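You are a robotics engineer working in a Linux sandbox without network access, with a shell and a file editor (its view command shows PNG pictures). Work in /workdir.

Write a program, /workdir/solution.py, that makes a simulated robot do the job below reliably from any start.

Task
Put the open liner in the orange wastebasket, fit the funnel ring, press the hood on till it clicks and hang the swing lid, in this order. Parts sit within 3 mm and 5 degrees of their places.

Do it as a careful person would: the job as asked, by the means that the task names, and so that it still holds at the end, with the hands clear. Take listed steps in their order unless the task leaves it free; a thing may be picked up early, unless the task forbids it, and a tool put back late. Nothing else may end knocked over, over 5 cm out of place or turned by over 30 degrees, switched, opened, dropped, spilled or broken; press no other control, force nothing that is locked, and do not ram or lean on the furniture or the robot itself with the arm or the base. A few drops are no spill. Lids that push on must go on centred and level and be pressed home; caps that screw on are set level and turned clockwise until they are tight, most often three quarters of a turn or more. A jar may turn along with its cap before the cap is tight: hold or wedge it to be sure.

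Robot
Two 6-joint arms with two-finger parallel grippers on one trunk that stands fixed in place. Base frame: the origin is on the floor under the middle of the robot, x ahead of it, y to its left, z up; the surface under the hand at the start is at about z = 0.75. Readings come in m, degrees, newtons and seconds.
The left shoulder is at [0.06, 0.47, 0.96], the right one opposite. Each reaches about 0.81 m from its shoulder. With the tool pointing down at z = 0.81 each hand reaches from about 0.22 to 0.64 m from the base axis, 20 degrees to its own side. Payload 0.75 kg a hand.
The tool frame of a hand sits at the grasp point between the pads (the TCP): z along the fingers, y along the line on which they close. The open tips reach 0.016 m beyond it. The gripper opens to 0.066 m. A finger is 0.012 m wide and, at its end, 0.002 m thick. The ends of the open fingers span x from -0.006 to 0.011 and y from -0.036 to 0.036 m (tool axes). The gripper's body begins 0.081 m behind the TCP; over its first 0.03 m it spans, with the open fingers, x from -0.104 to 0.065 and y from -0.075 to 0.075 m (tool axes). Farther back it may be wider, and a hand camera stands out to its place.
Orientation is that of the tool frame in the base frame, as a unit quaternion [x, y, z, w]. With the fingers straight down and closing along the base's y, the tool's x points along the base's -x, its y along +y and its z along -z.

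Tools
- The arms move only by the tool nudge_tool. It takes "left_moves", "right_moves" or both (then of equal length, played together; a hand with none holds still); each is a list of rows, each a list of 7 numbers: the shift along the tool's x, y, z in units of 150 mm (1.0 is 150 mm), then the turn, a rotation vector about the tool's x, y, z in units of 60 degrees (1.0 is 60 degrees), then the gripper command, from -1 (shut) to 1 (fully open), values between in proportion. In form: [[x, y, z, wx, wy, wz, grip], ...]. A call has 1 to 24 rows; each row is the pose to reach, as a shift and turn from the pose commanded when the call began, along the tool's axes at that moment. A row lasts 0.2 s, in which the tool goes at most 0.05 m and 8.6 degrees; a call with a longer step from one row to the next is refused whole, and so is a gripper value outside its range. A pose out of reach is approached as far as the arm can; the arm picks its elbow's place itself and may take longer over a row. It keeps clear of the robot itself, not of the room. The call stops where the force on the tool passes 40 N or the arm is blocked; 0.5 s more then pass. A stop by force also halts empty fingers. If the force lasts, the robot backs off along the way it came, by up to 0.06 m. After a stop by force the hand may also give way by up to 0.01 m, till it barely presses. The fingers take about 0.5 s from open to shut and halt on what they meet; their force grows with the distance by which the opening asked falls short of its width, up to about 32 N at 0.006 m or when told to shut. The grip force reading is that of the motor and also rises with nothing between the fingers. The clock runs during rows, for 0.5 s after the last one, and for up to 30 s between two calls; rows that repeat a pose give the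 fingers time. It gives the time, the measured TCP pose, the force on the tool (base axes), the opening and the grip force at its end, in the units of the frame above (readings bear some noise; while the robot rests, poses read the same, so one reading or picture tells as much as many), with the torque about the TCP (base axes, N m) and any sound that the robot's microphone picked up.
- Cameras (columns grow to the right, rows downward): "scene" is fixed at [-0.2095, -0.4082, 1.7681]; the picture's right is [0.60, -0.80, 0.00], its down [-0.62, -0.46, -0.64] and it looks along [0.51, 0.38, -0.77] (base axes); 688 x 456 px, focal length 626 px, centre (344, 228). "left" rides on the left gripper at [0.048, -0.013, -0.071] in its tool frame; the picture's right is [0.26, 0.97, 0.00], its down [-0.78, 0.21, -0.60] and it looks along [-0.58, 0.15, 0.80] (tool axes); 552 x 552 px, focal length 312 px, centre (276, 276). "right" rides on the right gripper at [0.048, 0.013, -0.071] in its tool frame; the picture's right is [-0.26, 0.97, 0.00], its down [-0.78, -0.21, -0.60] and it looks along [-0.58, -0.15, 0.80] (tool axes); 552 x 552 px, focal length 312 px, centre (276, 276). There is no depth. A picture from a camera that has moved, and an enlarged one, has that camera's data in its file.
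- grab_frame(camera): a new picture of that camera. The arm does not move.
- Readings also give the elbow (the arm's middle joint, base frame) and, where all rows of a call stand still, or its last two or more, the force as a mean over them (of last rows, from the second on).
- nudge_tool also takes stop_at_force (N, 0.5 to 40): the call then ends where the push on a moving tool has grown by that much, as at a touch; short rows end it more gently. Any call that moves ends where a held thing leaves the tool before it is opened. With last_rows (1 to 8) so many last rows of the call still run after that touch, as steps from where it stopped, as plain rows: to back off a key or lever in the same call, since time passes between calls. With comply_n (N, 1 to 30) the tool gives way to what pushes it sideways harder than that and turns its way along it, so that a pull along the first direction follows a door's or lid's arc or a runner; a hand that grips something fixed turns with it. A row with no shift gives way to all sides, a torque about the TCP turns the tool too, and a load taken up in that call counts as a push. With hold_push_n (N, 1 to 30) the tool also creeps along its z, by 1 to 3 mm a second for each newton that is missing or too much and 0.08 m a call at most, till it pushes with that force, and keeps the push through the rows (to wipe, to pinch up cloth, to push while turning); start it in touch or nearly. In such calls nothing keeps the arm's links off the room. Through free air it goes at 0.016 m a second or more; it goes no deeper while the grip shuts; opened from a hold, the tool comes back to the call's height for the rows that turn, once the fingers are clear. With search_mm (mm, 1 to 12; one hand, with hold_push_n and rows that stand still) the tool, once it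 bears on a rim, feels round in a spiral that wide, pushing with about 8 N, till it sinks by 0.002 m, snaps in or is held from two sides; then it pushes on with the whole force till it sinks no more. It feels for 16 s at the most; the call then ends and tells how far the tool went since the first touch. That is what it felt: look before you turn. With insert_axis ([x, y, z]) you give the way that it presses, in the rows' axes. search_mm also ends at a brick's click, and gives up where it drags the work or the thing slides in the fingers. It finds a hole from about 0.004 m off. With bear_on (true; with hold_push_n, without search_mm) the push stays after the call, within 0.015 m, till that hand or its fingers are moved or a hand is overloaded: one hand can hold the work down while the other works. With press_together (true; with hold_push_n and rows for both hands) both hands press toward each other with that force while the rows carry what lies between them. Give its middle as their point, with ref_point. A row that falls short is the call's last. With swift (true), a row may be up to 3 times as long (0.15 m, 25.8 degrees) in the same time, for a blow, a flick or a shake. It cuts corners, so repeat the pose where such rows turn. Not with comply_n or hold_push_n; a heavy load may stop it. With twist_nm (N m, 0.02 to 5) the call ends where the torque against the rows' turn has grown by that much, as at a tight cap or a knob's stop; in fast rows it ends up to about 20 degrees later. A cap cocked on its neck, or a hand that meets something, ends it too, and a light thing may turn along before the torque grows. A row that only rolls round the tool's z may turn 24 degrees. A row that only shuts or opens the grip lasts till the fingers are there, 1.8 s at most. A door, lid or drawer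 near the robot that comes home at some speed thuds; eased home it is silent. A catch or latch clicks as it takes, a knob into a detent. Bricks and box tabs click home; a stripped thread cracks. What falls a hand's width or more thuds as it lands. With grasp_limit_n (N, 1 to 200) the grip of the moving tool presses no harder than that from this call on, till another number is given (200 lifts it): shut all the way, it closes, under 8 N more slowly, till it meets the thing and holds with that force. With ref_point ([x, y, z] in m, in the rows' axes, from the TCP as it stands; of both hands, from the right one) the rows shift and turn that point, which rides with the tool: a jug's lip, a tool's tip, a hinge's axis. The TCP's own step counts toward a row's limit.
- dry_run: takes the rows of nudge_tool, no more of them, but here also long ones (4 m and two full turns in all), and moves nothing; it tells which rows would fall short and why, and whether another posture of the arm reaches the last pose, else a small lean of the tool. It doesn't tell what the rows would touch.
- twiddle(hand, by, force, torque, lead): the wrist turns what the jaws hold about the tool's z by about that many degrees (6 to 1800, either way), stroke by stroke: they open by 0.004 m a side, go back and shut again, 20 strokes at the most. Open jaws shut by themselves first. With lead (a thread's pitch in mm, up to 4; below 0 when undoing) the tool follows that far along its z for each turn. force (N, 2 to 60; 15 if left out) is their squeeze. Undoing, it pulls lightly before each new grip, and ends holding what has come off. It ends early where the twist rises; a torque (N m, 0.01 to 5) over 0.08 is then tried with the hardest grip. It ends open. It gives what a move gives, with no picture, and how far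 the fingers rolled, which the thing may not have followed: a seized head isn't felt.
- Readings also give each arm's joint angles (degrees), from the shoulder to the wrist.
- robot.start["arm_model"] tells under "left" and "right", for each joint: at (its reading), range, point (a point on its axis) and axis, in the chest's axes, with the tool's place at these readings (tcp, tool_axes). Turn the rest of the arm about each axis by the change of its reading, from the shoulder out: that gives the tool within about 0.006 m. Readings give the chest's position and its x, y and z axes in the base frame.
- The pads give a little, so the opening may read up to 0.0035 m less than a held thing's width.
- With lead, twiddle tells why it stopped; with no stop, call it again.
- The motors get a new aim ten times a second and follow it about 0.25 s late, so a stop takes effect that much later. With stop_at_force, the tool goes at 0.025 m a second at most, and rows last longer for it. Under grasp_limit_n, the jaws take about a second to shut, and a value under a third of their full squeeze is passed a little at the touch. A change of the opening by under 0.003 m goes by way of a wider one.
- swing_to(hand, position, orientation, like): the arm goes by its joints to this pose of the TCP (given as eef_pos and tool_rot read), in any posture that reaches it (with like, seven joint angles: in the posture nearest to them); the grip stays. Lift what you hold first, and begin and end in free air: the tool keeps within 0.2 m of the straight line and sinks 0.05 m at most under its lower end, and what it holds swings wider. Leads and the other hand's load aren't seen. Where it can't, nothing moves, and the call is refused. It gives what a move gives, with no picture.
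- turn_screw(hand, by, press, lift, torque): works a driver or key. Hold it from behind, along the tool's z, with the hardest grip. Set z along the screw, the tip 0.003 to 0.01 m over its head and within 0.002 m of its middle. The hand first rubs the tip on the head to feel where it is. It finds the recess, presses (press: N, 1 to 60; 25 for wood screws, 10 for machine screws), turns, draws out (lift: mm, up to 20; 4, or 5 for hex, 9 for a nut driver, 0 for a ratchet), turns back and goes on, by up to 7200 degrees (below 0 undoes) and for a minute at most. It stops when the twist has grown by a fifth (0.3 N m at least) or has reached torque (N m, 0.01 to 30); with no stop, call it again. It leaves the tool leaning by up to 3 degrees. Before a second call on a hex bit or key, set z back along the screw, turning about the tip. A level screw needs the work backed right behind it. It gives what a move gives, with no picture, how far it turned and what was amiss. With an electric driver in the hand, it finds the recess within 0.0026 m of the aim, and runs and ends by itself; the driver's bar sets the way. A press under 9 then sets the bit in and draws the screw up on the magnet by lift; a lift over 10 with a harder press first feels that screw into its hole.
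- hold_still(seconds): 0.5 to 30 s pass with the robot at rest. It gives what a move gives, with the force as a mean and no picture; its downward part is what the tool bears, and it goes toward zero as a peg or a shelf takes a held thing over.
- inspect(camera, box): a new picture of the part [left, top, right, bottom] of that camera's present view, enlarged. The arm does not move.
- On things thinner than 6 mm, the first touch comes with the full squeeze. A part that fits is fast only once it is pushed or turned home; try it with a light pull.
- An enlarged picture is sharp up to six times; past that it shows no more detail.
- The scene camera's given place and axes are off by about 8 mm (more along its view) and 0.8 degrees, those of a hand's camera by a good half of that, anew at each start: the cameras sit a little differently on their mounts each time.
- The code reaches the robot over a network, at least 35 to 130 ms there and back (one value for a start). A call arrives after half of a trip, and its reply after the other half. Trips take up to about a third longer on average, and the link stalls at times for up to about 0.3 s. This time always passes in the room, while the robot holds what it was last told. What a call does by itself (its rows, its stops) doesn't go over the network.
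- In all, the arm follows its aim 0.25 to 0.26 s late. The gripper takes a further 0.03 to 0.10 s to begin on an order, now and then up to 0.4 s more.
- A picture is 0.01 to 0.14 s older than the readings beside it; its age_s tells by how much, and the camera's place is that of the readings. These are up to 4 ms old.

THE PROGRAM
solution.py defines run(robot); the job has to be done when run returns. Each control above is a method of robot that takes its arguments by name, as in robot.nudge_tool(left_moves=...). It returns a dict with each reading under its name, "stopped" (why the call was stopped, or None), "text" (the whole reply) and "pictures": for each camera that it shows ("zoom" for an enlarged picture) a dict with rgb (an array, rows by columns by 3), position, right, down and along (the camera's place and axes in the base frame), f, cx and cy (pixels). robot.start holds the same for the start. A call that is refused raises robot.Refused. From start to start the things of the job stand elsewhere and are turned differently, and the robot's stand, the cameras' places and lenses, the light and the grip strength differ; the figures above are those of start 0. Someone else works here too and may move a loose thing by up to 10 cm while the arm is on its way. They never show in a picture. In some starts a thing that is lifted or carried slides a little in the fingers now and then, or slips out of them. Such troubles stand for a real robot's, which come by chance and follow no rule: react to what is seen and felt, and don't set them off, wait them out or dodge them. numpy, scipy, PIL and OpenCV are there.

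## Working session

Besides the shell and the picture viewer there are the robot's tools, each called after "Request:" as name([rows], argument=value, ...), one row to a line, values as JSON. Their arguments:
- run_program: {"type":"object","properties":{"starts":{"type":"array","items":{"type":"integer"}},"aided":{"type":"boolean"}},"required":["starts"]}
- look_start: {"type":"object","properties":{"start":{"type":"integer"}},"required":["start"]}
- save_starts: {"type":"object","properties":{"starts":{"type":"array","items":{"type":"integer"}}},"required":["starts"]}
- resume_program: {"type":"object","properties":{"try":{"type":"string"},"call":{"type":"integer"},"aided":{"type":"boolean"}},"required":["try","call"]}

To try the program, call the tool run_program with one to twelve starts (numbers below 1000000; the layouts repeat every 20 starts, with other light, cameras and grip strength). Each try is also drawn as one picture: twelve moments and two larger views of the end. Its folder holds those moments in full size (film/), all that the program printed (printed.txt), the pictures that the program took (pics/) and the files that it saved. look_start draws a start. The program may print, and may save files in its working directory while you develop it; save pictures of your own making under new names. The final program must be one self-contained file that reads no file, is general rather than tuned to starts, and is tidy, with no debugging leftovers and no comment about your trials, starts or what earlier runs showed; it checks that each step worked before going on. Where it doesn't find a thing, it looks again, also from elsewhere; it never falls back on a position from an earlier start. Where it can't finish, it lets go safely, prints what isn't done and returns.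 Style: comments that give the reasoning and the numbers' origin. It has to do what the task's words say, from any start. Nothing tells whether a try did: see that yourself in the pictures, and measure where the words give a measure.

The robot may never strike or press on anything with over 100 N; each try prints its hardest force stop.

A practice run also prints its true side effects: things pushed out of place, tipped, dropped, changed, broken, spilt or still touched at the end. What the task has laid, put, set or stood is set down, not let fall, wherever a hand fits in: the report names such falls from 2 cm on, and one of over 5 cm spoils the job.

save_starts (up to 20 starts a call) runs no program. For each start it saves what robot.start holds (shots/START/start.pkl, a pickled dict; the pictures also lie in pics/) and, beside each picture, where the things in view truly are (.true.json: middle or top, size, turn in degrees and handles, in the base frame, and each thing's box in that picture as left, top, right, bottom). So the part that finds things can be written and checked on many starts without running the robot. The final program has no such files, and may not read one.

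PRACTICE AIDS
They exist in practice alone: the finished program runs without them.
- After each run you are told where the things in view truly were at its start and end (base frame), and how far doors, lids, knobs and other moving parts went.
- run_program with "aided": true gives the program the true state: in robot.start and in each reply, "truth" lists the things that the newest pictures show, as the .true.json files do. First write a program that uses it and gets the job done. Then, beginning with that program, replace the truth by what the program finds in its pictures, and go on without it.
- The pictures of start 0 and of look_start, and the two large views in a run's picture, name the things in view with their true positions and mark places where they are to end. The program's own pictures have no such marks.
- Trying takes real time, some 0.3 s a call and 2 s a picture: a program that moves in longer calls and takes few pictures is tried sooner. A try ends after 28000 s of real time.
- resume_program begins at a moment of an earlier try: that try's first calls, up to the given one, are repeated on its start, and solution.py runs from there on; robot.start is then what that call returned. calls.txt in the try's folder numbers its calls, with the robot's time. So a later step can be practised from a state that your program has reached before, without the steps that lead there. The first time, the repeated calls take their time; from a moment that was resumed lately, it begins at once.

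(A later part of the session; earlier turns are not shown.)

```bash
cd /workdir && cat src/f_job.py
```

```text
# ---------------------------------------------------------------- how the parts go in

def tipped(pivot, rise_x, rise_y):
    """A tilt about a low point (mm) that makes a part rise by these angles (degrees) along x and y."""
    return about(np.multiply(pivot, MM), np.array([rise_y, -rise_x, 0]) * DEG)


def way_in(shape, side, droop):
    """The poses, relative to its seat, through which a part goes in; it is lined up at the first.

    The arms are good to about 2 mm, the hood's and the lid's fits to 1.5 and 1.1 mm. So these
    go in tilted: the low end dips in with room to spare and slides up to its wall, which leaves
    the whole play for the high end. Should it slide too far, the light basket gives way.
    `side` has the signs (x, y) of the low end.
    """
    x, y = side
    if shape is LINER:
        # Leaning away from the outer finger, it leaves that 8 mm more room at the basket's rim.
        low = tipped((58 * x, 44.3 * y, 0), -3 * x, -3 * y)
        steps = [((0, 0, height), low) for height in (160, 6)]
    elif shape is RING:
        # The far edge is set on the rim; the near one follows till the finger under it nears the rim.
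        low, last = (tipped((75 * x, 62.5 * y, 22.5), -x * angle, -y * angle) for angle in (droop, 6.5 if y else 5.5))
        steps = [((x, y, 9), low), ((x / 2, y / 2, -1), low), ((x / 2, y / 2, -1), last)]
    elif shape is HOOD:
        # The skirt is 15.5 mm deep, and the tilt lifts the next corners by 10.5 mm.
        low = tipped((76.5 * x, 64 * y, 0), -4 * x, -4.8 * y)
        steps = [((10 * x, 10 * y, 22), low), ((-2 * x, -2 * y, 6), low), ((-2 * x, -2 * y, 5), np.eye(4))]
    else:
        # The lid's ends meet the gables from 15 mm over the seat on; the tilt lifts one end by 12 mm.
        low = tipped((58.2 * x, 0, 22), -6 * x, 0)
        steps = [((-8 * x, 0, 21), low), ((1.8 * x, 0, 5), low), ((1.2 * x, 0, 1), np.eye(4))]
    return [shift(*np.multiply(step, MM)) @ tilt for step, tilt in steps]


# ---------------------------------------------------------------- the job

ORDER = (LINER, RING, HOOD, LID)
# How far a seated part may seem off, along (mm) and about (degrees) x, y and z. The liner has play,
# and gets the task's 3 mm less the measuring's error. The ring has to lie flat on the rim, and the
# hood's skirt centres it. Hood and lid are either home, or one end is up by 8 mm or more.
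SEATED = {LINER: (1.5, 1.5, 4, 3, 3, 3), RING: (2.4, 2.4, 8, 1.6, 1.6, 2),
          HOOD: (5, 5, 8, 3, 2.5, 4), LID: (5, 5, 5, 6, 2.5, 3)}
# The demand sideways eases with each push, since what then still seems off is the measuring's error.
EASING = (1, 1.15, 1.3, 1.5, 4)
TRIES = 5
CLOSELY = (2 * MM,) * 3 + (0.7 * DEG,) * 3
LYING = (8 * MM, 8 * MM, 3 * MM, 1 * DEG, 1 * DEG, 4 * DEG)
ROUGHLY = (5 * MM,) * 3 + (3 * DEG,) * 3
RETURNED = (1 * MM,) * 3 + (0.2 * DEG,) * 3  # a camera that has come back to a post
ON_TOOL = (0.3 * MM,) * 3 + (0.1 * DEG,) * 3  # a camera in the frame of its own hand
UNTOUCHED = (0.5 * MM, 0.5 * MM, 0.2 * MM, 0.1 * DEG, 0.1 * DEG, 0.2 * DEG)
NUDGED = (3 * MM, 3 * MM, 0.3 * MM, 0.3 * DEG, 0.3 * DEG, 1.5 * DEG)
NEAR_SEARCH = (11, 7, 5, 3, 2.5)


class Job:
    def __init__(self, robot):
        self.rig = Rig(robot)
        self.stack = BASKET  # the basket with all that is fitted to it, as one shape
        self.fitted = {}  # shape -> pose in the basket's frame
        self.loose = None  # that pose of the present part, once it has been let go on the basket
        self.plan = None  # of the part that is in a hand
        self.in_hand = None  # that part's pose in the tool frame
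        self.trail = []  # joint angles by which it was carried
        self.pushed = []  # the walls at which it has been pushed since it was let go
        self.observer = None  # the hand that watches the basket
        self.posts = []  # its tool pose at each post, the present one first, and its readings' correction
        self.basket = None  # the basket's pose as it sees it

    # ------------------------------------------------------------ finding

    def survey(self):
        """Looks for the basket and all parts, from enough places to calibrate both arms as well."""
        rig = self.rig
        for hand, shapes in ((rig.left, [BASKET, LINER, LID]), (rig.right, [BASKET, RING, HOOD])):
            rig.search(hand, shapes, looks=3)

    def find(self, shape):
        """Searches the whole table with one hand, then the other; tells whether the shape is there."""
        rig = self.rig
        side = rig.place(shape)[1, 3] if shape.name in rig.spot_of else 0
        return any(not rig.search(hand, [shape]) for hand in sorted(rig.hands, key=lambda hand: -hand.side * side))

    def seat(self, shape, basket):
        return basket @ shift(z=SEAT[shape])

    def whole(self, shape):
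        """The basket with all that is on it."""
        if self.loose is None:
            return self.stack
        both = self.stack.joined(shape, self.loose)
        both.slack = 1.3 * MM  # the part's pose is known no better
        return both

    def desk(self, shape):
        """What is around when this part is moved."""
        rig = self.rig
        places = {other: rig.place(other) for other in (self.stack, *ORDER) if other.name in rig.spot_of}
        return Desk([entry for entry in places.items() if entry[0] not in (shape, *self.fitted)],
                    [places[other][:2, 3] for other in (shape, *self.fitted) if other in places],
                    np.mean([frame[:2, 3] for frame in places.values()], 0),
                    min(apply(frame, other.points)[:, 0].min() for other, frame in places.items()))

    def choose_posts(self, plan):
        """Finds the free hand two posts from which its camera sees the part go in, since one view
        tells depth poorly."""
        rig, hand, shape = self.rig, plan.hand, plan.shape
        observer, basket = rig.other(hand), rig.place(BASKET)
        hover = raised(plan.goal, TRAVEL[shape]) if shape is LINER else shift(z=0.02) @ plan.goal
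        way = [plan.source, *carry_path(plan), plan.goal]
        tools = [frame @ plan.grip for frame in way] + [plan.source @ plan.grip @ LOOK_BACK]
        poses = [hand.linkage.angles(tool) for tool in tools] + hand.drawn_back(tools[-1])
        busy = np.concatenate([arm_points(hand, angles) for angles in poses]
                              + [apply(frame, shape.points[::20]) for frame in way])
        # The liner is tall and its slant shows best from the side; the rest is seen from above.
        height, elevations = (0.18, (25, 35)) if shape is LINER else (0.16, (35, 55))
        scene = ([Body(hover, FIXED, shape), Body(basket, FIXED, self.stack)], apply(basket, (0, 0, height)),
                 elevations, busy, [apply(hover @ plan.grip, gripper_surface(0.005))])
        first = plan_view(observer, *scene, (hover @ plan.grip @ hand.mount)[:3, 3])
        if first is None:
            raise Trouble("there is no place from which to watch the basket")
        second = plan_view(observer, *scene, (first @ observer.mount)[:3, 3], observer.linkage.angles(first))
        hand.park()
        self.observer, self.basket, observer.opening = observer, basket, FULL_OPENING
        self.posts = [(view, None) for view in (first, second) if view is not None]

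    def rounds(self):
        """Takes the observer to each post in turn, and yields the post once the arm is at rest."""
        for number, post in enumerate(self.posts):
            if number:
                self.observer.go(post[0])
            elif np.linalg.norm((post[0] - self.observer.tool())[:3, 3]) > 0.03:
                self.observer.visit(post[0])
            self.rig.rest()
            yield post
        self.posts.reverse()

    def fix_posts(self, shape):
        """Has the observer fix its own pose by the basket from each post, while nothing is in the way."""
        rig, observer, fixed = self.rig, self.observer, []
        for view, _ in self.rounds():
            picture = rig.picture(observer, apply(self.basket, (0, 0, 0.11)))
            seen = rig.relocate(observer, self.whole(shape), picture)
            fixed.insert(0, (view, inverse(seen) @ picture.camera.pose @ inverse(observer.as_read() @ observer.mount)))
            print("  post", (apply(inverse(self.basket), (view @ observer.mount)[:3, 3]) / MM).round())  #D
        self.basket = rig.place(BASKET)
        self.posts = [(view, self.basket @ correction) for view, correction in fixed]

    # ------------------------------------------------------------ fetching

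    def pick(self, plan):
        """Grips the part, looking again on the way down and just before the fingers close."""
        rig, hand, shape, source = self.rig, plan.hand, plan.shape, plan.source
        play = 16 if shape is RING else 24  # under the ring's flange there is little room for a finger
        hand.opening = min(FULL_OPENING, (plan.pinch.thickness + play) * MM)
        hand.visit(source @ plan.grip @ LOOK_BACK)
        if self.loose is None and shape is not LINER:  # too little of the liner shows to learn from
            source = same_way(rig.relocate(hand, shape, rig.picture(hand)), source)
        else:
            source = self.confirm(hand, shape, source)
        hand.glide(source @ plan.grip @ shift(z=-0.035))
        for attempt in range(3):
            found = self.confirm(hand, shape, source)
            if attempt and np.linalg.norm(offset(found @ plan.grip, hand.tool())[:3]) < 2.5 * MM:
                break
            source = found
            hand.land(source @ plan.grip)
        print("  landed", fmt(offset(found @ plan.grip, hand.tool())))  #D
        self.plan, self.in_hand, self.trail = plan._replace(source=found), inverse(plan.grip), []
        hand.grip(0)
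        print("  width", hand.width(), rig.reading[hand.name + "_grasp_force"])  #D
        self.check_grip()
        if self.loose is None:
            hand.glide(shift(z=0.04) @ hand.tool(), 0.25)
        else:
            hand.follow(shift(z=0.024) @ hand.tool(), 0.2)
        hand.glide(raised(found, TRAVEL[shape]) @ plan.grip)
        self.check_grip()

    def confirm(self, hand, shape, frame):
        """Checks in a new picture that a part still lies near frame; returns the pose refined."""
        picture, fits = self.rig.picture(hand), []
        picture.camera.doubt = np.array(ON_TOOL)
        body, within = (shape, np.eye(4)) if self.loose is None else (self.whole(shape), self.loose)
        for doubt, reaches in ((CLOSELY, NEAR_SEARCH), (LYING, WIDE_SEARCH)):
            part = Body(frame @ inverse(within), doubt, body)
            fit([picture], [part], reaches)
            fits.append((*picture.support(part), part.pose @ within))
            print("  confirm %.2f/%d" % fits[-1][:2], fmt(offset(frame, fits[-1][2])))  #D
            if fits[-1][0] > 0.8:
                break
        support, count, found = max(fits, key=lambda entry: entry[0])
        if support < 0.6 and count > 25:
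            raise Trouble(f"the {shape.name} is not where it was")
        return found if count > 25 else frame

    def holding(self):
        """Whether the pinch holds; the pads give, so the opening reads a little under the thickness."""
        thickness = self.plan.pinch.thickness * MM
        return max(0.5 * MM, thickness - 4.3 * MM) < self.plan.hand.width() < thickness + 4 * MM

    def check_grip(self):
        if not self.holding():
            self.plan.hand.caution += 1
            raise Trouble(f"the {self.plan.shape.name} is not firmly in the fingers")

    def carry(self):
        """Takes the held part to over its goal."""
        plan = self.plan
        self.trail = [plan.hand.angles_for(frame @ plan.grip) for frame in carry_path(plan)]
        plan.hand.move(self.trail, 0.6)
        self.check_grip()

    def set_down(self, frame):
        """Lowers the held part and lets it go."""
        plan = self.plan
        plan.hand.glide(shift(z=0.02) @ frame @ plan.grip, 0.3)
        plan.hand.follow(frame @ plan.grip)
        self.release()

    def release(self):
        """Opens the fingers by no more than there is room for, and takes the hand away."""
        shape, hand = self.plan.shape, self.plan.hand
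        tool, width, self.plan = hand.tool(), hand.width(), None
        if shape is RING:
            # Drawn out, the slanted fingers would hook the funnel and drag it along. So they open
            # step by step, while the hand rises by a little more than the lower one sinks.
            for step in range(1, 7):
                hand.grip(width + step * 7 * MM)
                hand.follow(shift(z=step * (3.5 * abs(tool[2, 1]) + 1) * MM) @ tool)
            way = np.array([0, 0, 1])
        else:
            hand.grip(width + (2.5 if shape is LINER else 12) * MM)
            # They leave as straight up as their pads allow, since moving along the wall would drag the part.
            way = unit((0, 0, 1) - tool[:3, 1] * tool[2, 1])
        hand.follow(shift(*0.024 * way) @ hand.tool())
        hand.glide(shift(*0.015 * way) @ hand.tool(), 0.2)
        hand.opening = min(hand.opening + 0.01, FULL_OPENING)
        hand.park()

    def put_back(self):
        """After a mishap: a part that is still held goes back whence it came, and both hands get clear."""
        plan = self.plan
        if plan and plan.hand.width() > 0.4 * MM:
            hand = plan.hand
            if self.trail:
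                hand.glide(raised(hand.tool(), hand.linkage.tool(self.trail[-1] + hand.error)[2, 3]), 0.25)
                nearest = np.abs(self.trail - hand.read()).max(1).argmin()
                hand.move(self.trail[nearest::-1], 0.6)
            self.set_down(plan.source)
            if plan.source[2, 3] < TABLE + 2 * MM:
                self.loose = None
        elif plan:
            plan.hand.grip(0.02)
            self.plan = None
        with contextlib.suppress(Trouble):  # the right hand may be in its way
            self.rig.left.retreat()
        self.rig.right.retreat()
        self.rig.left.retreat()

    # ------------------------------------------------------------ fitting

    def measure(self, shape, starts, basket_doubt, doubt=ROUGHLY):
        """Fits a part, from the best of several first guesses, and the basket to new pictures.

        The observer has seen the basket uncovered from its posts, so its views are the reference.
        """
        rig, observer, pictures = self.rig, self.observer, []
        middle = apply(starts[0], (0, 0, shape.size[2] / 2)) * 0.6 + apply(self.basket, (0, 0, 0.1)) * 0.4
        for _, correction in self.rounds():
            pictures.append(rig.picture(observer, middle, 0.125 + 0.4 * max(0, middle[2] - 0.9)))
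            if correction is not None:
                pictures[-1].camera = Body(correction @ observer.as_read() @ observer.mount, RETURNED)
        watching = list(pictures)
        if self.plan and shape is not LINER:  # the liner fills the view of the hand that holds it
< truncated lines 279-325 >
...:2] @ (side * across)) / DEG
        if shape is LINER:  # let go, it settles about 2 mm toward the pinched corner
            seat = seat @ shift(*2 * MM * side * ~across)
        frames = [seat @ step for step in way_in(shape, side * across if shape in (LINER, RING) else side, max(droop, 7))]
        tools = [frame @ inverse(self.in_hand) for frame in frames]
        if shape is RING:
            # Its grip is a hinge, so the hand need not turn as the near edge comes down.
            hinge = np.r_[-side * across * (RING.size[:2] - 4.4 * MM), RING.size[2]]
            tools[2] = shift(*apply(frames[2], hinge) - apply(frames[1], hinge)) @ tools[1]
        if shape is LINER:
            # It is let go a little short of the floor, since a foot that touches slides away as it rights
            # itself; and, by 15 mm at most, before the outer finger's back meets the rim.
            lift = shift(z=np.clip(5 * MM - over_rim(inverse(self.basket) @ tools[1], 4.5 * MM), 0, 9 * MM))
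            frames[1], tools[1] = lift @ frames[1], lift @ tools[1]
        return frames, tools

    def line_up(self, basket_doubt):
        """Measures and corrects the held part till it is at the start of its way in; returns the tool poses."""
        hand = self.plan.hand
        for attempt in range(5):
            held = self.measure_held(basket_doubt if attempt == 0 else UNTOUCHED)
            frames, tools = self.tools_in()
            miss = offset(frames[0], held)
            print("  miss", fmt(miss))  #D
            # The demand eases from try to try, since the joints' friction sets a limit.
            if np.abs(miss / np.repeat([2.5 * MM, 1.5 * DEG], 3)).max() < 1 + attempt / 4:
                return tools
            hand.land(tools[0])
        raise Trouble(f"the {self.plan.shape.name} cannot be lined up")

    def insert(self):
        """Puts the held part in its seat; backs out and tries again if it has caught on an edge."""
        plan, hand, shape = self.plan, self.plan.hand, self.plan.shape
        if shape is RING:
            droop = (54 - plan.pinch.slant) * DEG
            axis = unit(np.cross((plan.grip @ TIP)[:3, 3] * (plan.pinch.closing == 0, plan.pinch.closing == 90, 0), (0, 0, -1)))
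            self.in_hand = self.in_hand @ about(apply(plan.grip @ TIP, (0, 0, -0.013)), -axis * droop)
        for attempt in range(3):
            tools = self.line_up(NUDGED if attempt else UNTOUCHED)
            if shape is LINER:  # it has 9 mm to spare at the rim
                hand.land(tools[1], 0.25)
                self.check_grip()
                return
            hand.follow(tools[1])
            hand.follow(tools[2])
            grip = self.in_hand
            if shape is RING:
                self.in_hand = inverse(hand.tool()) @ self.tools_in()[0][2]
            held = self.measure_held(NUDGED)
            goal = self.tools_in()[0][2]
            proud = (apply(inverse(goal) @ held, shape.points) - shape.points)[:, 2].max()
            print("  went in", fmt(offset(goal, held)), "highest %.1f" % (proud / MM), self.rig.reading[hand.name + "_contact_force"])  #D
            if proud < {RING: 7, HOOD: 6, LID: 5}[shape] * MM:
                return
            hand.follow(shift(z=0.01) @ tools[0], 0.2)
            self.in_hand = grip
        raise Trouble(f"the {shape.name} does not go in")

    def inspect(self, shape):
        """Measures how the part sits on the basket."""
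        seat = self.seat(shape, self.basket)
        self.rig.rest(1)
        starts = [seat] + [seat @ shift(z=4 * MM) @ about((0, 0, shape.size[2] / 2), (x * 6 * DEG, y * 6 * DEG, 0))
                           for x, y in ((1, 0), (-1, 0), (0, 1), (0, -1))]
        if shape is LINER:
            observer, view = plan_overhead([self.observer, self.rig.other(self.observer)], apply(self.basket, (0, 0, 0.14)))
            self.rig.other(observer).park()
            self.observer, self.posts, observer.opening = observer, [(view, None)], FULL_OPENING
            frame = self.measure(LINER_FLOOR, [seat], NUDGED, NUDGED)
        else:
            frame = self.measure(shape, starts, NUDGED)
        self.loose = inverse(self.basket) @ same_way(frame, self.basket)
        self.rig.new_spot(BASKET, self.basket)
        print("  sits", fmt(offset(self.seat(shape, np.eye(4)), self.loose)))  #D
        self.rig.rest(); tru(self.rig.reading, shape)  #D

    def sits(self, shape):
        """Whether the part is in its seat."""
        if self.loose is None:
            return False
        middle = shift(z=shape.size[2] / 2)
        miss = offset(self.seat(shape, np.eye(4)) @ middle, self.loose @ middle) / np.repeat([MM, DEG], 3)
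        miss[[0, 1, 5]] /= EASING[len(self.pushed)]
        return (np.abs(miss) < SEATED[shape]).all()

    def next_push(self, shape):
        """The wall at which to push, by how much, and how far from the wall's middle.

        The ring is pushed inward where its flange juts out, the liner outward where it stands off.
        A push that has not helped is not repeated while another wall calls for one.
        """
        options = []
        for quarter in range(4):
            wall, (length, width) = spin(z=quarter * np.pi / 2), np.roll(shape.size[:2], quarter)
            edge = inverse(wall) @ self.loose @ wall
            _, ends, heights = apply(edge, [(side * 0.6 * length, width, shape.size[2]) for side in (1, -1)]).T
            # An edge that is up is perched on the rim. A turned part is pushed where it is off more.
            perched = max(0, heights.min() - apply(edge, (0, 0, shape.size[2]))[2])
            ends = (ends - width) * (1 if shape is RING else -1) + perched / 2
            along = 0.6 * length * (ends[0] - ends[1]) / np.abs(ends).sum()
            options.append(((ends.max() < 1 * MM, self.pushed.count(quarter), -ends.max()), quarter, ends.max(), along))
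        return min(options)[1:]

    def can_nudge(self, shape):
        """Whether the part is the liner or the ring and lies off the middle, but by no more than a push can mend."""
        if shape not in (LINER, RING) or self.loose is None or len(self.pushed) + 1 == len(EASING):
            return False
        miss = offset(self.seat(shape, np.eye(4)), self.loose)
        return not self.sits(shape) and np.hypot(*miss[:2]) < 0.025 and np.linalg.norm(miss[3:]) < 12 * DEG

    def centre(self, shape):
        """Pushes the liner or the ring to the middle, and measures again."""
        rig = self.rig
        quarter, distance, along = self.next_push(shape)
        self.pushed.append(quarter)
        choice = plan_nudge(rig.hands, shape, self.basket, quarter, along)
        if choice is None:
            return
        hand, tool, opening = choice
        print("== nudge", hand.name, quarter, "%.1f" % (distance / MM), fmt(offset(on_rim(self.basket, quarter), tool @ TIP @ DOWN)), rig.reading["time_s"])  #D
        rig.other(hand).park()
        outward, frame = on_rim(self.basket, quarter)[:3, 1], self.basket @ self.loose
        aside = shift(*outward * (distance + 7 * MM if shape is RING else 0))
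        hand.opening = min(opening + 26 * MM, FULL_OPENING)
        hand.visit(shift(z=0.05 if shape is RING else 0.08) @ aside @ tool)
        tool = self.confirm(hand, shape, frame) @ inverse(frame) @ tool
        if shape is RING:
            # The rim stops the pad and so serves as a gauge: the pad is sent 2.5 mm too far, for the
            # arm's errors, and the light basket gives way. It wipes down at the end, which levels a
            # ring whose far corner has dropped behind the rim.
            home = shift(*outward * -2.5 * MM) @ tool
            hand.land(shift(z=6 * MM) @ aside @ tool)
            hand.follow(shift(z=6 * MM) @ home)
            hand.follow(home)
            rig.rest(); tru(rig.reading, shape)  #D
            hand.follow(shift(*outward * 5 * MM) @ tool)
        else:
            # The fingers straddle liner and rim, and close in small steps so as not to flick it.
            hand.land(tool, 0.3)
            for play in (16, 12, 8, 4, 0):
                hand.grip(opening + play * MM)
            rig.rest(); print("  gauge", hand.width(), rig.reading[hand.name + "_grasp_force"]); tru(rig.reading, shape)  #D
            hand.grip(opening + 26 * MM)
            hand.follow(shift(z=0.045) @ tool, 0.3)
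        hand.glide(shift(z=0.035) @ hand.tool(), 0.3)
        hand.park()
        self.inspect(shape)

    def press(self):
        """Presses the hood down with both hands, harder step by step, till it is heard to click."""
        rig = self.rig
        tools = plan_press(rig.hands, self.seat(HOOD, rig.place(BASKET)))
        if tools is None:
            raise Trouble("the hands cannot both reach the hood")
        print("  press", *(fmt(offset(self.seat(HOOD, rig.place(BASKET)), tool @ TIP @ DOWN)) for tool in tools))  #D
        for hand in rig.hands:
            hand.park()
        for hand, tool in zip(rig.hands, tools):
            hand.opening = 0
            hand.visit(shift(z=0.028) @ tool)
            hand.land(shift(z=0.01) @ tool)
        goals = {hand: hand.angles_for(tool) + hand.bias for hand, tool in zip(rig.hands, tools)}
        rig.snapped = False
        # A command that is off by a multiple of the sag makes the soft joints push straight down,
        # and as hard with either hand.
        for push in np.arange(0, 4, 0.25):
            rig.send({hand: np.linspace(hand.aim, goal + push * hand.sag(goal), 4)[1:] for hand, goal in goals.items()})
            print("  push", push, *(rig.reading[h.name + "_contact_force"] for h in rig.hands), *(((h.tool() - t)[:3, 3] / MM).round(1) for h, t in zip(rig.hands, tools))); tru(rig.reading, HOOD)  #D
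            if rig.snapped:
                break
        rig.send({hand: np.linspace(hand.aim, hand.angles_for(shift(z=0.028) @ tool), 8)[1:]
                  for hand, tool in zip(rig.hands, tools)})
        for hand in rig.hands:
            hand.park()
        if not rig.snapped:
            raise Trouble("the hood does not click")

    # ------------------------------------------------------------ the whole

    def choose(self, shape):
        """The plan that brings the part to its seat, after moving it to within the other hand's reach if need be."""
        rig, basket = self.rig, self.rig.place(BASKET)
        seat = self.seat(shape, basket)
        if self.loose is not None:
            route = [plan_transfer(rig.hands, shape, basket @ self.loose, seat, self.desk(shape))]
        else:
            route = plan_route(rig.hands, shape, rig.place(shape), seat, self.desk(shape))
        print("==", shape.name, [desc(plan) for plan in route], rig.reading["time_s"])  #D
        if len(route) > 1:
            rig.other(route[0].hand).park()
            self.pick(route[0])
            self.carry()
            self.set_down(route[0].goal)
            rig.new_spot(shape, route[0].goal)
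            if not self.find(shape):
                raise Trouble(f"the {shape.name} is not where it was put")
            route = [plan_transfer(rig.hands, shape, rig.place(shape), seat, self.desk(shape))]
        if not route or route[0] is None:
            raise Trouble(f"neither hand can take the {shape.name} to its seat")
        return route[0]

    def mount(self, shape):
        """Takes the part from the table, or from where it sits askew, and puts it in its seat."""
        plan = self.choose(shape)
        self.choose_posts(plan)
        self.fix_posts(shape)
        self.pick(plan)
        self.carry()
        self.loose = self.seat(shape, np.eye(4))
        self.insert()
        self.release()
        self.pushed = []
        self.inspect(shape)

    def on_table(self, shape):
        """Looks for the part on the table, and for the basket."""
        self.loose = None
        return self.find(shape) and self.find(self.stack)

    def on_basket(self, shape):
        """Looks for the basket, and for the part on it."""
        rig, self.loose = self.rig, self.seat(shape, np.eye(4))
        if not self.find(self.whole(shape)) and not self.find(self.stack) and BASKET.name not in rig.spot_of:
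            return False
        seat = self.seat(shape, rig.place(BASKET))
        plan = plan_transfer(rig.hands, shape, seat, seat, self.desk(shape))
        if plan is None:
            raise Trouble("the basket is out of reach")
        self.choose_posts(plan)
        try:
            self.inspect(shape)
        except Trouble:
            return False
        return True

    def take_stock(self, shape):
        """Finds the basket and the part anew, looking for it first where it most likely is."""
        self.put_back()
        places = (self.on_table, self.on_basket)[::1 if self.loose is None else -1]
        if not any(look(shape) for look in places):
            raise Trouble(f"the {shape.name} or the basket is not to be seen")

    def add_to_stack(self, shape):
        """Takes a seated part as done. It lies level; hood and lid also settle into the middle, more
        exactly than the pictures can tell."""
        place = self.seat(shape, np.eye(4))
        if shape in (LINER, RING):
            place = place @ shift(*self.loose[:2, 3]) @ spin(z=heading(self.loose))
        if shape is LINER and np.hypot(*place[:2, 3]) > 3 * MM:
            print(f"The liner stays {np.hypot(*place[:2, 3]) / MM:.0f} mm off the middle.")
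        self.fitted[shape], self.loose, self.pushed = place, None, []
        self.stack = self.stack.joined(shape, place, shape is not LINER)

    def complete(self, shape):
        """Fits one part; after a mishap it takes stock and tries again."""
        unsure = shape.name not in self.rig.spot_of or BASKET.name not in self.rig.spot_of
        for _ in range(TRIES):
            try:
                if unsure:
                    self.take_stock(shape)
                unsure = False
                if not self.sits(shape) and not self.can_nudge(shape):
                    self.mount(shape)
                while self.can_nudge(shape):
                    self.centre(shape)
                if self.sits(shape):
                    if shape is HOOD:
                        self.press()
                    self.add_to_stack(shape)
                    return
                print(f"The {shape.name} sits askew; once more.")
            except Trouble as trouble:
                print(f"Trouble: {trouble}.")
                unsure = True
        raise Trouble(f"the {shape.name} is not in place after {TRIES} tries")


def run(robot):
    job = Job(robot)
    try:
        job.survey()
        for shape in ORDER:
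            job.complete(shape)
    except Trouble as trouble:
        print(f"Giving up: {trouble}.")
    try:
        job.put_back()
    except Trouble as trouble:
        print(f"The hands are not parked: {trouble}.")
    missing = [shape.name for shape in ORDER if shape not in job.fitted]
    print("Not done: " + ", ".join(missing) if missing else "Done.")
```

```bash
cd /workdir && sed -n 270,335p src/f_job.py
```

```text
        """
        rig, observer, pictures = self.rig, self.observer, []
        middle = apply(starts[0], (0, 0, shape.size[2] / 2)) * 0.6 + apply(self.basket, (0, 0, 0.1)) * 0.4
        for _, correction in self.rounds():
            pictures.append(rig.picture(observer, middle, 0.125 + 0.4 * max(0, middle[2] - 0.9)))
            if correction is not None:
                pictures[-1].camera = Body(correction @ observer.as_read() @ observer.mount, RETURNED)
        watching = list(pictures)
        if self.plan and shape is not LINER:  # the liner fills the view of the hand that holds it
            pictures.append(rig.picture(self.plan.hand))
        cameras, fits = [picture.camera.pose for picture in pictures], []
        for start in starts:
            for picture, camera in zip(pictures, cameras):
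                picture.camera.pose = camera
            bodies = part, stack = Body(start, doubt, shape), Body(self.basket, basket_doubt, self.stack)
            fit(pictures, bodies)
            fits.append((agreement(watching, part, bodies), agreement(watching, stack, bodies), part.pose, stack.pose))
            notes = (notes if len(fits) > 1 else []) + [(sum(fits[-1][:2]), len(fits), " ".join("%.2f/%d" % p.support(b, bodies) for p in pictures for b in bodies), "cam", fmt(offset(cameras[-1], pictures[-1].camera.pose)), "basket", fmt(offset(self.basket, stack.pose)))]  #D
            if any(share > (0.76 if len(fits) < 3 else 0.66) and below > 0.55 for share, below, _, _ in fits):
                break
        *shares, frame, basket = max(fits, key=lambda entry: entry[0] + entry[1])
        print("  fit %d of" % len(fits), *max(notes)[1:]); keep(self, shape, pictures, cameras, starts, basket_doubt, frame, basket)  #D
        tint = max(colour_share(picture, Body(frame, FIXED, shape), [Body(basket, FIXED, self.stack)]) for picture in watching)
        print("  tint %.2f" % tint)  #D
        if shares[0] < 0.5 or shares[1] < 0.38 or tint < 0.27:
            raise Trouble(f"the {shape.name} and the basket do not show as they should")
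        self.basket = basket
        return frame

    def measure_held(self, basket_doubt):
        """As measure, for the part in the hand, which may have swung or slid about the pinch."""
        self.check_grip()
        plan, tool = self.plan, self.plan.hand.tool()
        pinch, frame = apply(tool @ TIP, (0, 0, -8 * MM)), tool @ self.in_hand
        # It droops about the pinched wall, by giving way, and swings about the closing line, by slipping.
        axis = unit(np.cross((0, 0, 1), tool[:3, 1])) * np.sign(tool[:3, 1] @ (frame[:3, 3] - pinch))
        starts = [about(pinch, axis * droop * DEG) @ frame for droop in (0, 7, -7, 14, 21)]
        starts += [shift(z=-6 * MM) @ start for start in starts[:2]]
        starts += [about(pinch, tool[:3, 1] * swing * DEG) @ frame for swing in (-10, 10, -20, 20)]
        held = self.measure(plan.shape, starts, basket_doubt)
        self.in_hand = inverse(plan.hand.tool()) @ held
        print("  in hand", fmt(offset(inverse(plan.grip), self.in_hand)), "at", fmt(offset(same_way(self.seat(plan.shape, self.basket), held), held)), plan.hand.width()); tru(self.rig.reading, plan.shape)  #D
        return held

    def tools_in(self):
        """The held part's poses on its way in, and the tool poses that bring it there."""
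        plan, shape, tool = self.plan, self.plan.shape, self.plan.hand.tool()
        held = tool @ self.in_hand
        seat = same_way(self.seat(shape, self.basket), held)
        across = np.array([plan.pinch.closing == 0, plan.pinch.closing == 90])
        side = np.where((plan.grip @ TIP)[:2, 3] > 0, -1, 1)  # the end away from the fingers
        if shape is HOOD:
            # Its low corner pushes the ring back where that juts out over the rim.
            jut = (inverse(seat) @ self.basket @ self.fitted[RING])[:2, 3]
            side = np.where(np.abs(jut) > 0.7 * MM, np.sign(jut), side)
        droop = np.arcsin(-held[2, :2] @ (side * across)) / DEG
        if shape is LINER:  # let go, it settles about 2 mm toward the pinched corner
            seat = seat @ shift(*2 * MM * side * ~across)
        frames = [seat @ step for step in way_in(shape, side * across if shape in (LINER, RING) else side, max(droop, 7))]
        tools = [frame @ inverse(self.in_hand) for frame in frames]
        if shape is RING:
            # Its grip is a hinge, so the hand need not turn as the near edge comes down.
            hinge = np.r_[-side * across * (RING.size[:2] - 4.4 * MM), RING.size[2]]
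            tools[2] = shift(*apply(frames[2], hinge) - apply(frames[1], hinge)) @ tools[1]
        if shape is LINER:
            # It is let go a little short of the floor, since a foot that touches slides away as it rights
```

```bash
cd /workdir && cat src/e_plan.py
```

```text
# ---------------------------------------------------------------- choosing grips and views

# Heights of the parts' feet in the finished basket: its floor is 4 mm thick, the ring's 2.5 mm
# flange lies on the 150 mm rim, the hood's plate on the flange, and the pins in the notches.
SEAT = {LINER: 4 * MM, RING: 127.5 * MM, HOOD: 137 * MM, LID: 156.8 * MM}
# Heights of the feet on the way: 3 cm over what is to be crossed; the ring droops by up to 5 cm.
TRAVEL = {LINER: 0.935, RING: 0.975, HOOD: 0.94, LID: 0.965}
LOOK_BACK = shift(z=-0.11)  # from here the hand's camera shows the whole part that it is about to grip

# A pinch: where the fingers' end goes (mm, part frame), the heading along which they close, their
# slant from the vertical, the thickness between them (mm), and a cost for being less firm.
Pinch = collections.namedtuple("Pinch", "point closing slant thickness cost")
# A plan: `grip` is the tool in the part's frame, `turn` the part's turn from source to goal, or
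# None if it cannot stay upright on the way.
Plan = collections.namedtuple("Plan", "hand shape pinch grip source goal turn cost")
# What is on the desk: the other things (shape and pose), the spots that parts have left free, and
# the middle (x, y) and the front (x) of the row in which they all stood.
Desk = collections.namedtuple("Desk", "things spots middle front")


def pinches(shape, lean):
    """The ways to pinch a part. The hand may lean along the pinched wall, since the pads stay flat."""
    if shape is LINER:
        # Pinched in the middle of a wall, the liner bends and hangs 20 degrees askew; next to a corner
        # it hangs nearly straight. A hand that leans over the corner has to stay farther from it.
        for side in (1, -1):
            gap = 12 + 22 * max(0, np.tan(side * lean))
            cost = (gap - 12) / 3 + abs(lean) / (6 * DEG)  # a leaning finger also meets the basket's rim sooner
            yield Pinch((side * (60.8 - gap), 46.8, 121), 90, 0, 1.5, cost)
            yield Pinch((60.1, -side * (47.5 - gap), 121), 0, 0, 1.5, cost + 1)
    elif shape is RING:
        # The slope leaves upright fingers only 3 mm of the flange. Slanted ones get deep enough
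        # for the outer one to prop up the funnel, once the ring has drooped by 12 to 30 degrees.
        # The more it droops, the sooner it slides off that finger.
        for (slant, depth), along in itertools.product(((40, 16), (35, 13.5), (30, 11)), (0, -20, 20)):
            inward, z = depth * np.sin(slant * DEG), 23.75 - depth * np.cos(slant * DEG)
            cost = (40 - slant) ** 2 / 11 + abs(along) / 8
            yield Pinch((along, 58.1 - inward, z), 90, slant, 7, cost)
            yield Pinch((70.6 - inward, along, z), 0, slant, 7, cost + 0.5)
    elif shape is HOOD:
        yield Pinch((61.7, 0, 30), 0, 0, 4.9, 0)  # a gable
    else:
        yield Pinch((0, 0, 32.5), 90, 0, 5.4, 0)  # the tab, across
        yield Pinch((0, 0, 33), 0, 0, 43.2, 2)  # and along


def grips(shape):
    """Pinches, their tool poses in the part's frame and their leans."""
    for lean, half, flip in itertools.product(np.arange(-56, 57, 8) * DEG, (0, np.pi), (0, np.pi)):
        for pinch in pinches(shape, lean):
            wall = spin(z=half) @ shift(*np.multiply(pinch.point, MM)) @ spin(z=(pinch.closing - 90) * DEG)
            yield pinch, wall @ spin(x=-pinch.slant * DEG) @ spin(y=lean) @ spin(z=flip) @ DOWN @ inverse(TIP), abs(lean)


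def clearance(points, shape, frame):
    """Least distance of points from the box round a part."""
    local = apply(inverse(frame), points) - (0, 0, shape.size[2] / 2)
    return np.linalg.norm(np.maximum(np.abs(local) - shape.size * (1, 1, 0.5), 0), axis=1).min()


def raised(frame, height):
    """The pose with its origin at this height."""
    return shift(z=height - frame[2, 3]) @ frame


def carry_path(plan):
    """Poses of a part on its way from over its source to over its goal."""
    start, end = (raised(frame, TRAVEL[plan.shape]) for frame in (plan.source, plan.goal))
    if plan.turn is None:  # the joints take the shortest way, and the part is lifted by as much as it dips
        ends = [plan.hand.angles_for(frame @ plan.grip) + plan.hand.error for frame in (start, end)]
        frames = [plan.hand.linkage.tool(angles) @ inverse(plan.grip) for angles in np.linspace(*ends, 13)]
        return [shift(z=start[2, 3] - apply(frame, plan.shape.points)[:, 2].min()) @ frame for frame in frames]
    # It turns late, away from the clutter.
    turn = plan.turn + (heading(end) - heading(start) - plan.turn + np.pi) % (2 * np.pi) - np.pi
    return [shift(*(end - start)[:3, 3] * share) @ about(start[:3, 3], (0, 0, turn * share ** 1.5)) @ start
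            for share in np.linspace(0, 1, 13)]


def solve_path(hand, tools):
    """Joint angles along tool poses, or None if the arm cannot follow them without a jump."""
    path = []
    for tool in tools:
        path.append(hand.linkage.solve(tool))
        if path[-1] is None or np.abs(path[-1] - path[-2:][0]).max() > 60 * DEG:
            return None


def over_rim(tool, opening):
    """How high the fingers' backs pass over the basket's rim; the tool pose is in the basket's frame."""
    backs = [(np.linspace(*FINGER_EDGES[0], 30) + (0, opening / 2, 0)) * (x, y, 1) for x in (-0.5, 1) for y in (-1, 1)]
    backs = apply(tool, np.concatenate(backs))
    return backs[(np.abs(backs[:, :2]) > (71.8 * MM, 59.3 * MM)).any(1), 2].min(initial=1) - BASKET.size[2]


def crowding(frame, pinch, grip, obstacles):
    """Cost of gripping or releasing a part at frame, for the hand's nearness to the table and other parts."""
    tool = frame @ grip
    hull = apply(tool, HULL)
    tips = apply(tool @ TIP, [(0, side * (pinch.thickness / 2 + 20) * MM, 0) for side in (-1, 1)])
    around = np.r_[hull, tips, apply(tool @ LOOK_BACK, HULL)]
    room = min([hull[:, 2].min() - TABLE] + [
        clearance(around, *other) for other in obstacles if clearance(frame[None, :3, 3], *other) > 0.02])
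    return max(0, 0.03 - room) / 0.007 if room > 8 * MM else np.inf


def trespass(tools, middle):
    """Cost of these tool poses for how deep the hand gets into the zones where the desk's clutter is.

    They are counted from the middle of the row of parts, with 3 cm to spare: a leaflet leans at the
    desk's left end, a tall divider stands at the right end, and cups stand behind.
    """
    x, y, z = (np.concatenate([apply(tool, HULL) for tool in tools]) - (*middle, TABLE)).T
    zones = ((x - 0.37 * z, y - 0.34, 0.24 - z), (x - 0.13, -y - 0.45, 0.35 - z), (x - 0.2, 0.14 - z))
    return (max(np.min(zone, 0).max(initial=0) for zone in zones) / 0.012) ** 2


def awkwardness(hand, tool, lean, path):
    """Cost of a leaning hand, of an arm that is nearly stretched, and of a camera that does not look down."""
    stretch, grazing = max(0, 55 * DEG - path[:, 2].min()), max(0, (tool @ hand.mount)[2, 2] + 0.65)
    return (lean / (22 * DEG)) ** 2 + stretch / (8 * DEG) + 12 * grazing


def plan_transfer(hands, shape, source, target, desk):
    """Chooses hand, grip and turn for taking a part from source to target; None if there is no way."""
    options, height = [], TRAVEL[shape]
    for hand, (pinch, grip, lean) in itertools.product(hands, grips(shape)):
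        pick = source @ grip
        ends = solve_path(hand, [pick @ LOOK_BACK, pick, raised(source, height) @ grip])
        for half in (0, np.pi) * (ends is not None):
            goal = target @ spin(z=half)
            over = solve_path(hand, [raised(goal, height) @ grip, goal @ grip])
            # An elbow bent by 28 degrees leaves 2 cm of reach for lining the part up.
            if over is None or over[:, 2].min() < hand.linkage.crank + 28 * DEG:
                continue
            cost = (pinch.cost * hand.caution + awkwardness(hand, pick, lean, np.r_[ends, over])
                    + sum(crowding(frame, pinch, grip, desk.things) for frame in (source, goal)))
            turn = (heading(goal) - heading(source) + np.pi) % (2 * np.pi) - np.pi
            options += [Plan(hand, shape, pinch, grip, source, goal, way, cost + (5 if way is None else abs(way) / (150 * DEG)))
                        for way in (turn, turn - np.copysign(2 * np.pi, turn), None) if cost < np.inf]
    best = None
    for plan in sorted(options, key=lambda plan: plan.cost):
        if best and best.cost < plan.cost:
            break
        hand, look = plan.hand, source @ plan.grip @ LOOK_BACK
        tools = [frame @ plan.grip for frame in (source, *carry_path(plan), plan.goal)]
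        approach = [look, *map(hand.linkage.tool, hand.drawn_back(look))]
        cost = plan.cost + hand.caution * trespass(approach + tools, desk.middle)
        if (not best or cost < best.cost) and solve_path(hand, tools) is not None:
            best = plan._replace(cost=cost)
    return best


def plan_route(hands, shape, source, seat, desk):
    """The direct transfer to the seat or, if that is much more awkward, one by way of a free spot.

    Returns the transfers, none if there is no way.
    """
    direct = plan_transfer(hands, shape, source, seat, desk)
    best = (direct.cost, [direct]) if direct else (np.inf, [])
    regrip = 8  # what a second grip costs
    for (x, y), yaw, aside in itertools.product(desk.spots, np.arange(0, 180, 20) * DEG, (0, -0.04)):
        halt = shift(x, y + aside * np.sign(y - seat[1, 3]), TABLE) @ spin(z=yaw)
        halt[0, 3] += min(0, desk.front - apply(halt, shape.points)[:, 0].min())  # as near to the robot as is safe
        if best[0] < regrip + 3 or min(clearance(apply(halt, shape.points), *other) for other in desk.things) < 0.02:
            continue
        second = plan_transfer(hands, shape, halt, seat, desk)
        first = second and second.cost + regrip < best[0] and plan_transfer(hands, shape, source, halt, desk)
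        if first and first.cost + second.cost + regrip < best[0]:
            best = (first.cost + second.cost + regrip, [first, second])
    return best[1]


def arm_points(hand, angles):
    """Points on the gripper's hull and along the forearm."""
    frames = hand.linkage.frames(angles)
    return np.concatenate([apply(frames[5], HULL), apply(frames[5], [(0, -0.036, 0.016), (0, 0.036, 0.016)]),
                           np.linspace(frames[2][:3, 3], frames[4][:3, 3], 6)])


def plan_view(hand, bodies, target, elevations, busy, screens, other_eye, start=None):
    """The tool pose from which the hand's camera shows most of the bodies' contours, or None.

    The hand keeps clear of the busy points, also on its way from the joint angles start. Screens
    are triangles that hide things. A view at right angles to that from other_eye is preferred,
    since each camera judges depth poorly.
    """
    options = []
    for azimuth, elevation, distance, up in itertools.product(
            range(0, 360, 15), range(25, 66, 10), (0.28, 0.33, 0.39, 0.46), (1, -1)):
        eye = (shift(*target) @ spin(z=azimuth * DEG) @ spin(y=-elevation * DEG) @ shift(x=distance))[:3, 3]
        tool = hand.looking(eye, target, (0, 0, up))
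        angles = hand.linkage.solve(tool)
        if angles is None or abs(angles[3]) > 100 * DEG:
            continue
        way = [angles] if start is None else np.linspace(angles, start, 5)[:-1]
        points = np.concatenate([arm_points(hand, step) for step in way])
        room = np.linalg.norm(points[:, None] - busy, axis=2).min()
        # Behind the basket stand tall things; in front of it nothing is higher than 0.97 m.
        if points[:, 2].min() < 0.99 or points[points[:, 2] < 1.1, 0].max(initial=0) > target[0] + 0.03 or room < 0.07:
            continue
        square = np.linalg.norm(np.cross(unit(eye - target), unit(other_eye - target)))
        steep = max(0, elevations[0] - elevation, elevation - elevations[1])
        options.append(((0.5 if start is None else 2) * square - 2.5 * distance + 5 * min(room, 0.11) - 0.1 * abs(angles[3]) - steep / 40, tool))

    def merit(option):
        tool = option[1]
        camera, shares = tool @ hand.mount, []
        hiding = np.concatenate([*screens, apply(tool, gripper_surface(FULL_OPENING))])
        for body in bodies:
            index, contour = body.shape.visible((inverse(body.pose) @ camera)[:3, 3])
            rim = apply(body.pose, body.shape.points[index[contour]][::4])
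            seen = apply(inverse(camera), rim)
            others = [apply(other.pose, other.shape.triangles) for other in bodies if other is not body]
            inside = (np.abs(seen[:, :2]) < 0.8 * seen[:, 2:]).all(1)
            shares.append((inside & ~behind(np.concatenate([hiding, *others]), camera[:3, 3], rim)).mean())
        return option[0] + np.average(np.log(np.add(shares, 0.05)), weights=(2, 1))

    return max(sorted(options, key=lambda option: -option[0])[:25], key=merit, default=(0, None))[1]


def plan_overhead(hands, target):
    """The hand and tool pose with which a camera looks down on a point most steeply."""
    for elevation, distance, hand, up in itertools.product(range(85, 40, -5), (0.28, 0.22), hands, (1, -1)):
        homeward = np.arctan2(*(hand.linkage.base[:3, 3] - target)[1::-1])
        eye = (shift(*target) @ spin(z=homeward) @ spin(y=-elevation * DEG) @ shift(x=distance))[:3, 3]
        tool = hand.looking(eye, target, (0, 0, up))
        if hand.linkage.solve(tool) is not None:
            return hand, tool
    raise Trouble("no camera can look into the basket")


def on_rim(basket, quarter):
    """The frame in the middle of the rim's outside at one of the basket's four walls, with y outward."""
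    return basket @ spin(z=quarter * np.pi / 2) @ shift(0, BASKET.size[1 - quarter % 2], BASKET.size[2] - 1.5 * MM)


def plan_nudge(hands, shape, basket, quarter, along):
    """The hand, tool pose and opening with which a push ends, that far along a wall; or None.

    For the ring the outer pad lies on the rim, and the other finger is in the hole. For the liner
    the inner finger's end is where the centred liner's wall is, 17 mm in from the rim's outside.
    """
    options, wall = [], on_rim(basket, quarter)
    for hand, lean, step, flip, less in itertools.product(
            hands, np.arange(-48, 49, 8) * DEG, range(-2, 3), (0, np.pi), (0, 6 * MM, 12 * MM)):
        if shape is RING:
            opening, place, way = FULL_OPENING, along, ((0.02, 0.05), (0.02, 0), (-0.005, 0))
            middle = spin(x=-8 * step * DEG) @ shift(place, -opening / 2, -11 * MM)
        else:
            # Pushed higher up, the liner rocks and does not slide. The finger widens by 17 degrees
            # to either side, and has to stay clear of the next walls.
            opening, depth, way = 36 * MM, (42 * MM, 30 * MM)[quarter % 2] - less, ((0, 0.08), (0, 0))
            room = LINER.size[quarter % 2] - 12 * MM
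            place = np.clip(along, -room - depth * np.tan(lean - 17 * DEG), room - depth * np.tan(lean + 17 * DEG))
            middle = shift(place, -17 * MM, -depth - 14 * MM) @ spin(x=(7 - 7 * step) * DEG) @ shift(y=opening / 2)
        tool = wall @ middle @ spin(y=lean) @ spin(z=flip) @ DOWN @ inverse(TIP)
        if clearance(apply(tool, UNDERSIDE), BASKET, basket) < 11 * MM:
            continue
        path = solve_path(hand, [shift(*out * wall[:3, 1]) @ shift(z=up) @ tool for out, up in way])
        if path is not None:
            jut = max(0, apply(tool, HULL)[:, 0].max() - wall[0, 3] - 0.06)
            cost = awkwardness(hand, tool, lean, path) + 2 * step ** 2 + (abs(place - along) + 3 * less) / 0.008 + jut / 0.02
            options.append((cost, hand, tool, opening))
    return min(options, key=lambda option: option[0])[1:] if options else None


def plan_press(hands, hood):
    """Tool poses that set both hands' shut fingers on opposite points of the hood's plate, or None.

    The hood clicks only if it goes down level, and its middle is open, so it takes two hands.
    Each keeps 25 mm to its own side of an upright plane through the hood's middle.
    """
    planes = np.array([(np.sin(angle), np.cos(angle), 0) for angle in np.arange(-60, 61, 15) * DEG])
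    options = []
    for x, y in itertools.product((0, -30, 30, -55, 55), (-57, 57)):
        choices = []
        for hand in hands:
            point = apply(hood, np.array([x * hand.side, y * hand.side, 18]) * MM)
            homeward = np.arctan2(*(hand.linkage.base[:3, 3] - point)[1::-1])
            costs, tools = [np.full(len(planes), np.inf)], [None]
            for lean, veer, roll in itertools.product(range(8, 57, 12), (-35, 0, 35), range(0, 360, 30)):
                tool = (shift(*point) @ spin(z=homeward + veer * DEG) @ spin(y=lean * DEG)
                        @ spin(z=roll * DEG) @ DOWN @ inverse(TIP))
                hull = apply(tool, HULL)
                room = (hand.side * (hull - hood[:3, 3]) @ planes.T).min(0)
                # The fingers must not lean over the opening, where the gables are.
                if room.max() < 0.025 or tool[:3, 2] @ hood[:3, 1] * np.sign(y * hand.side) > 0.15:
                    continue
                angles = hand.linkage.solve(tool)
                if angles is not None and hand.linkage.solve(shift(z=0.03) @ tool) is not None:
                    stretch = max(0, 55 * DEG - angles[2]) / (8 * DEG)
                    jut = max(0, hull[:, 0].max() - hood[0, 3] - 0.08) / 0.02
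                    costs.append(np.where(room < 0.025, np.inf, (lean / 25) ** 2 + stretch + jut + abs(x) / 60))
                    tools.append(tool)
            choices.append([(cost.min(), tools[cost.argmin()]) for cost in np.transpose(costs)])
        options += [(left[0] + right[0], [left[1], right[1]]) for left, right in zip(*choices)]
    cost, tools = min(options, key=lambda option: option[0])
    return tools if cost < np.inf else None
```

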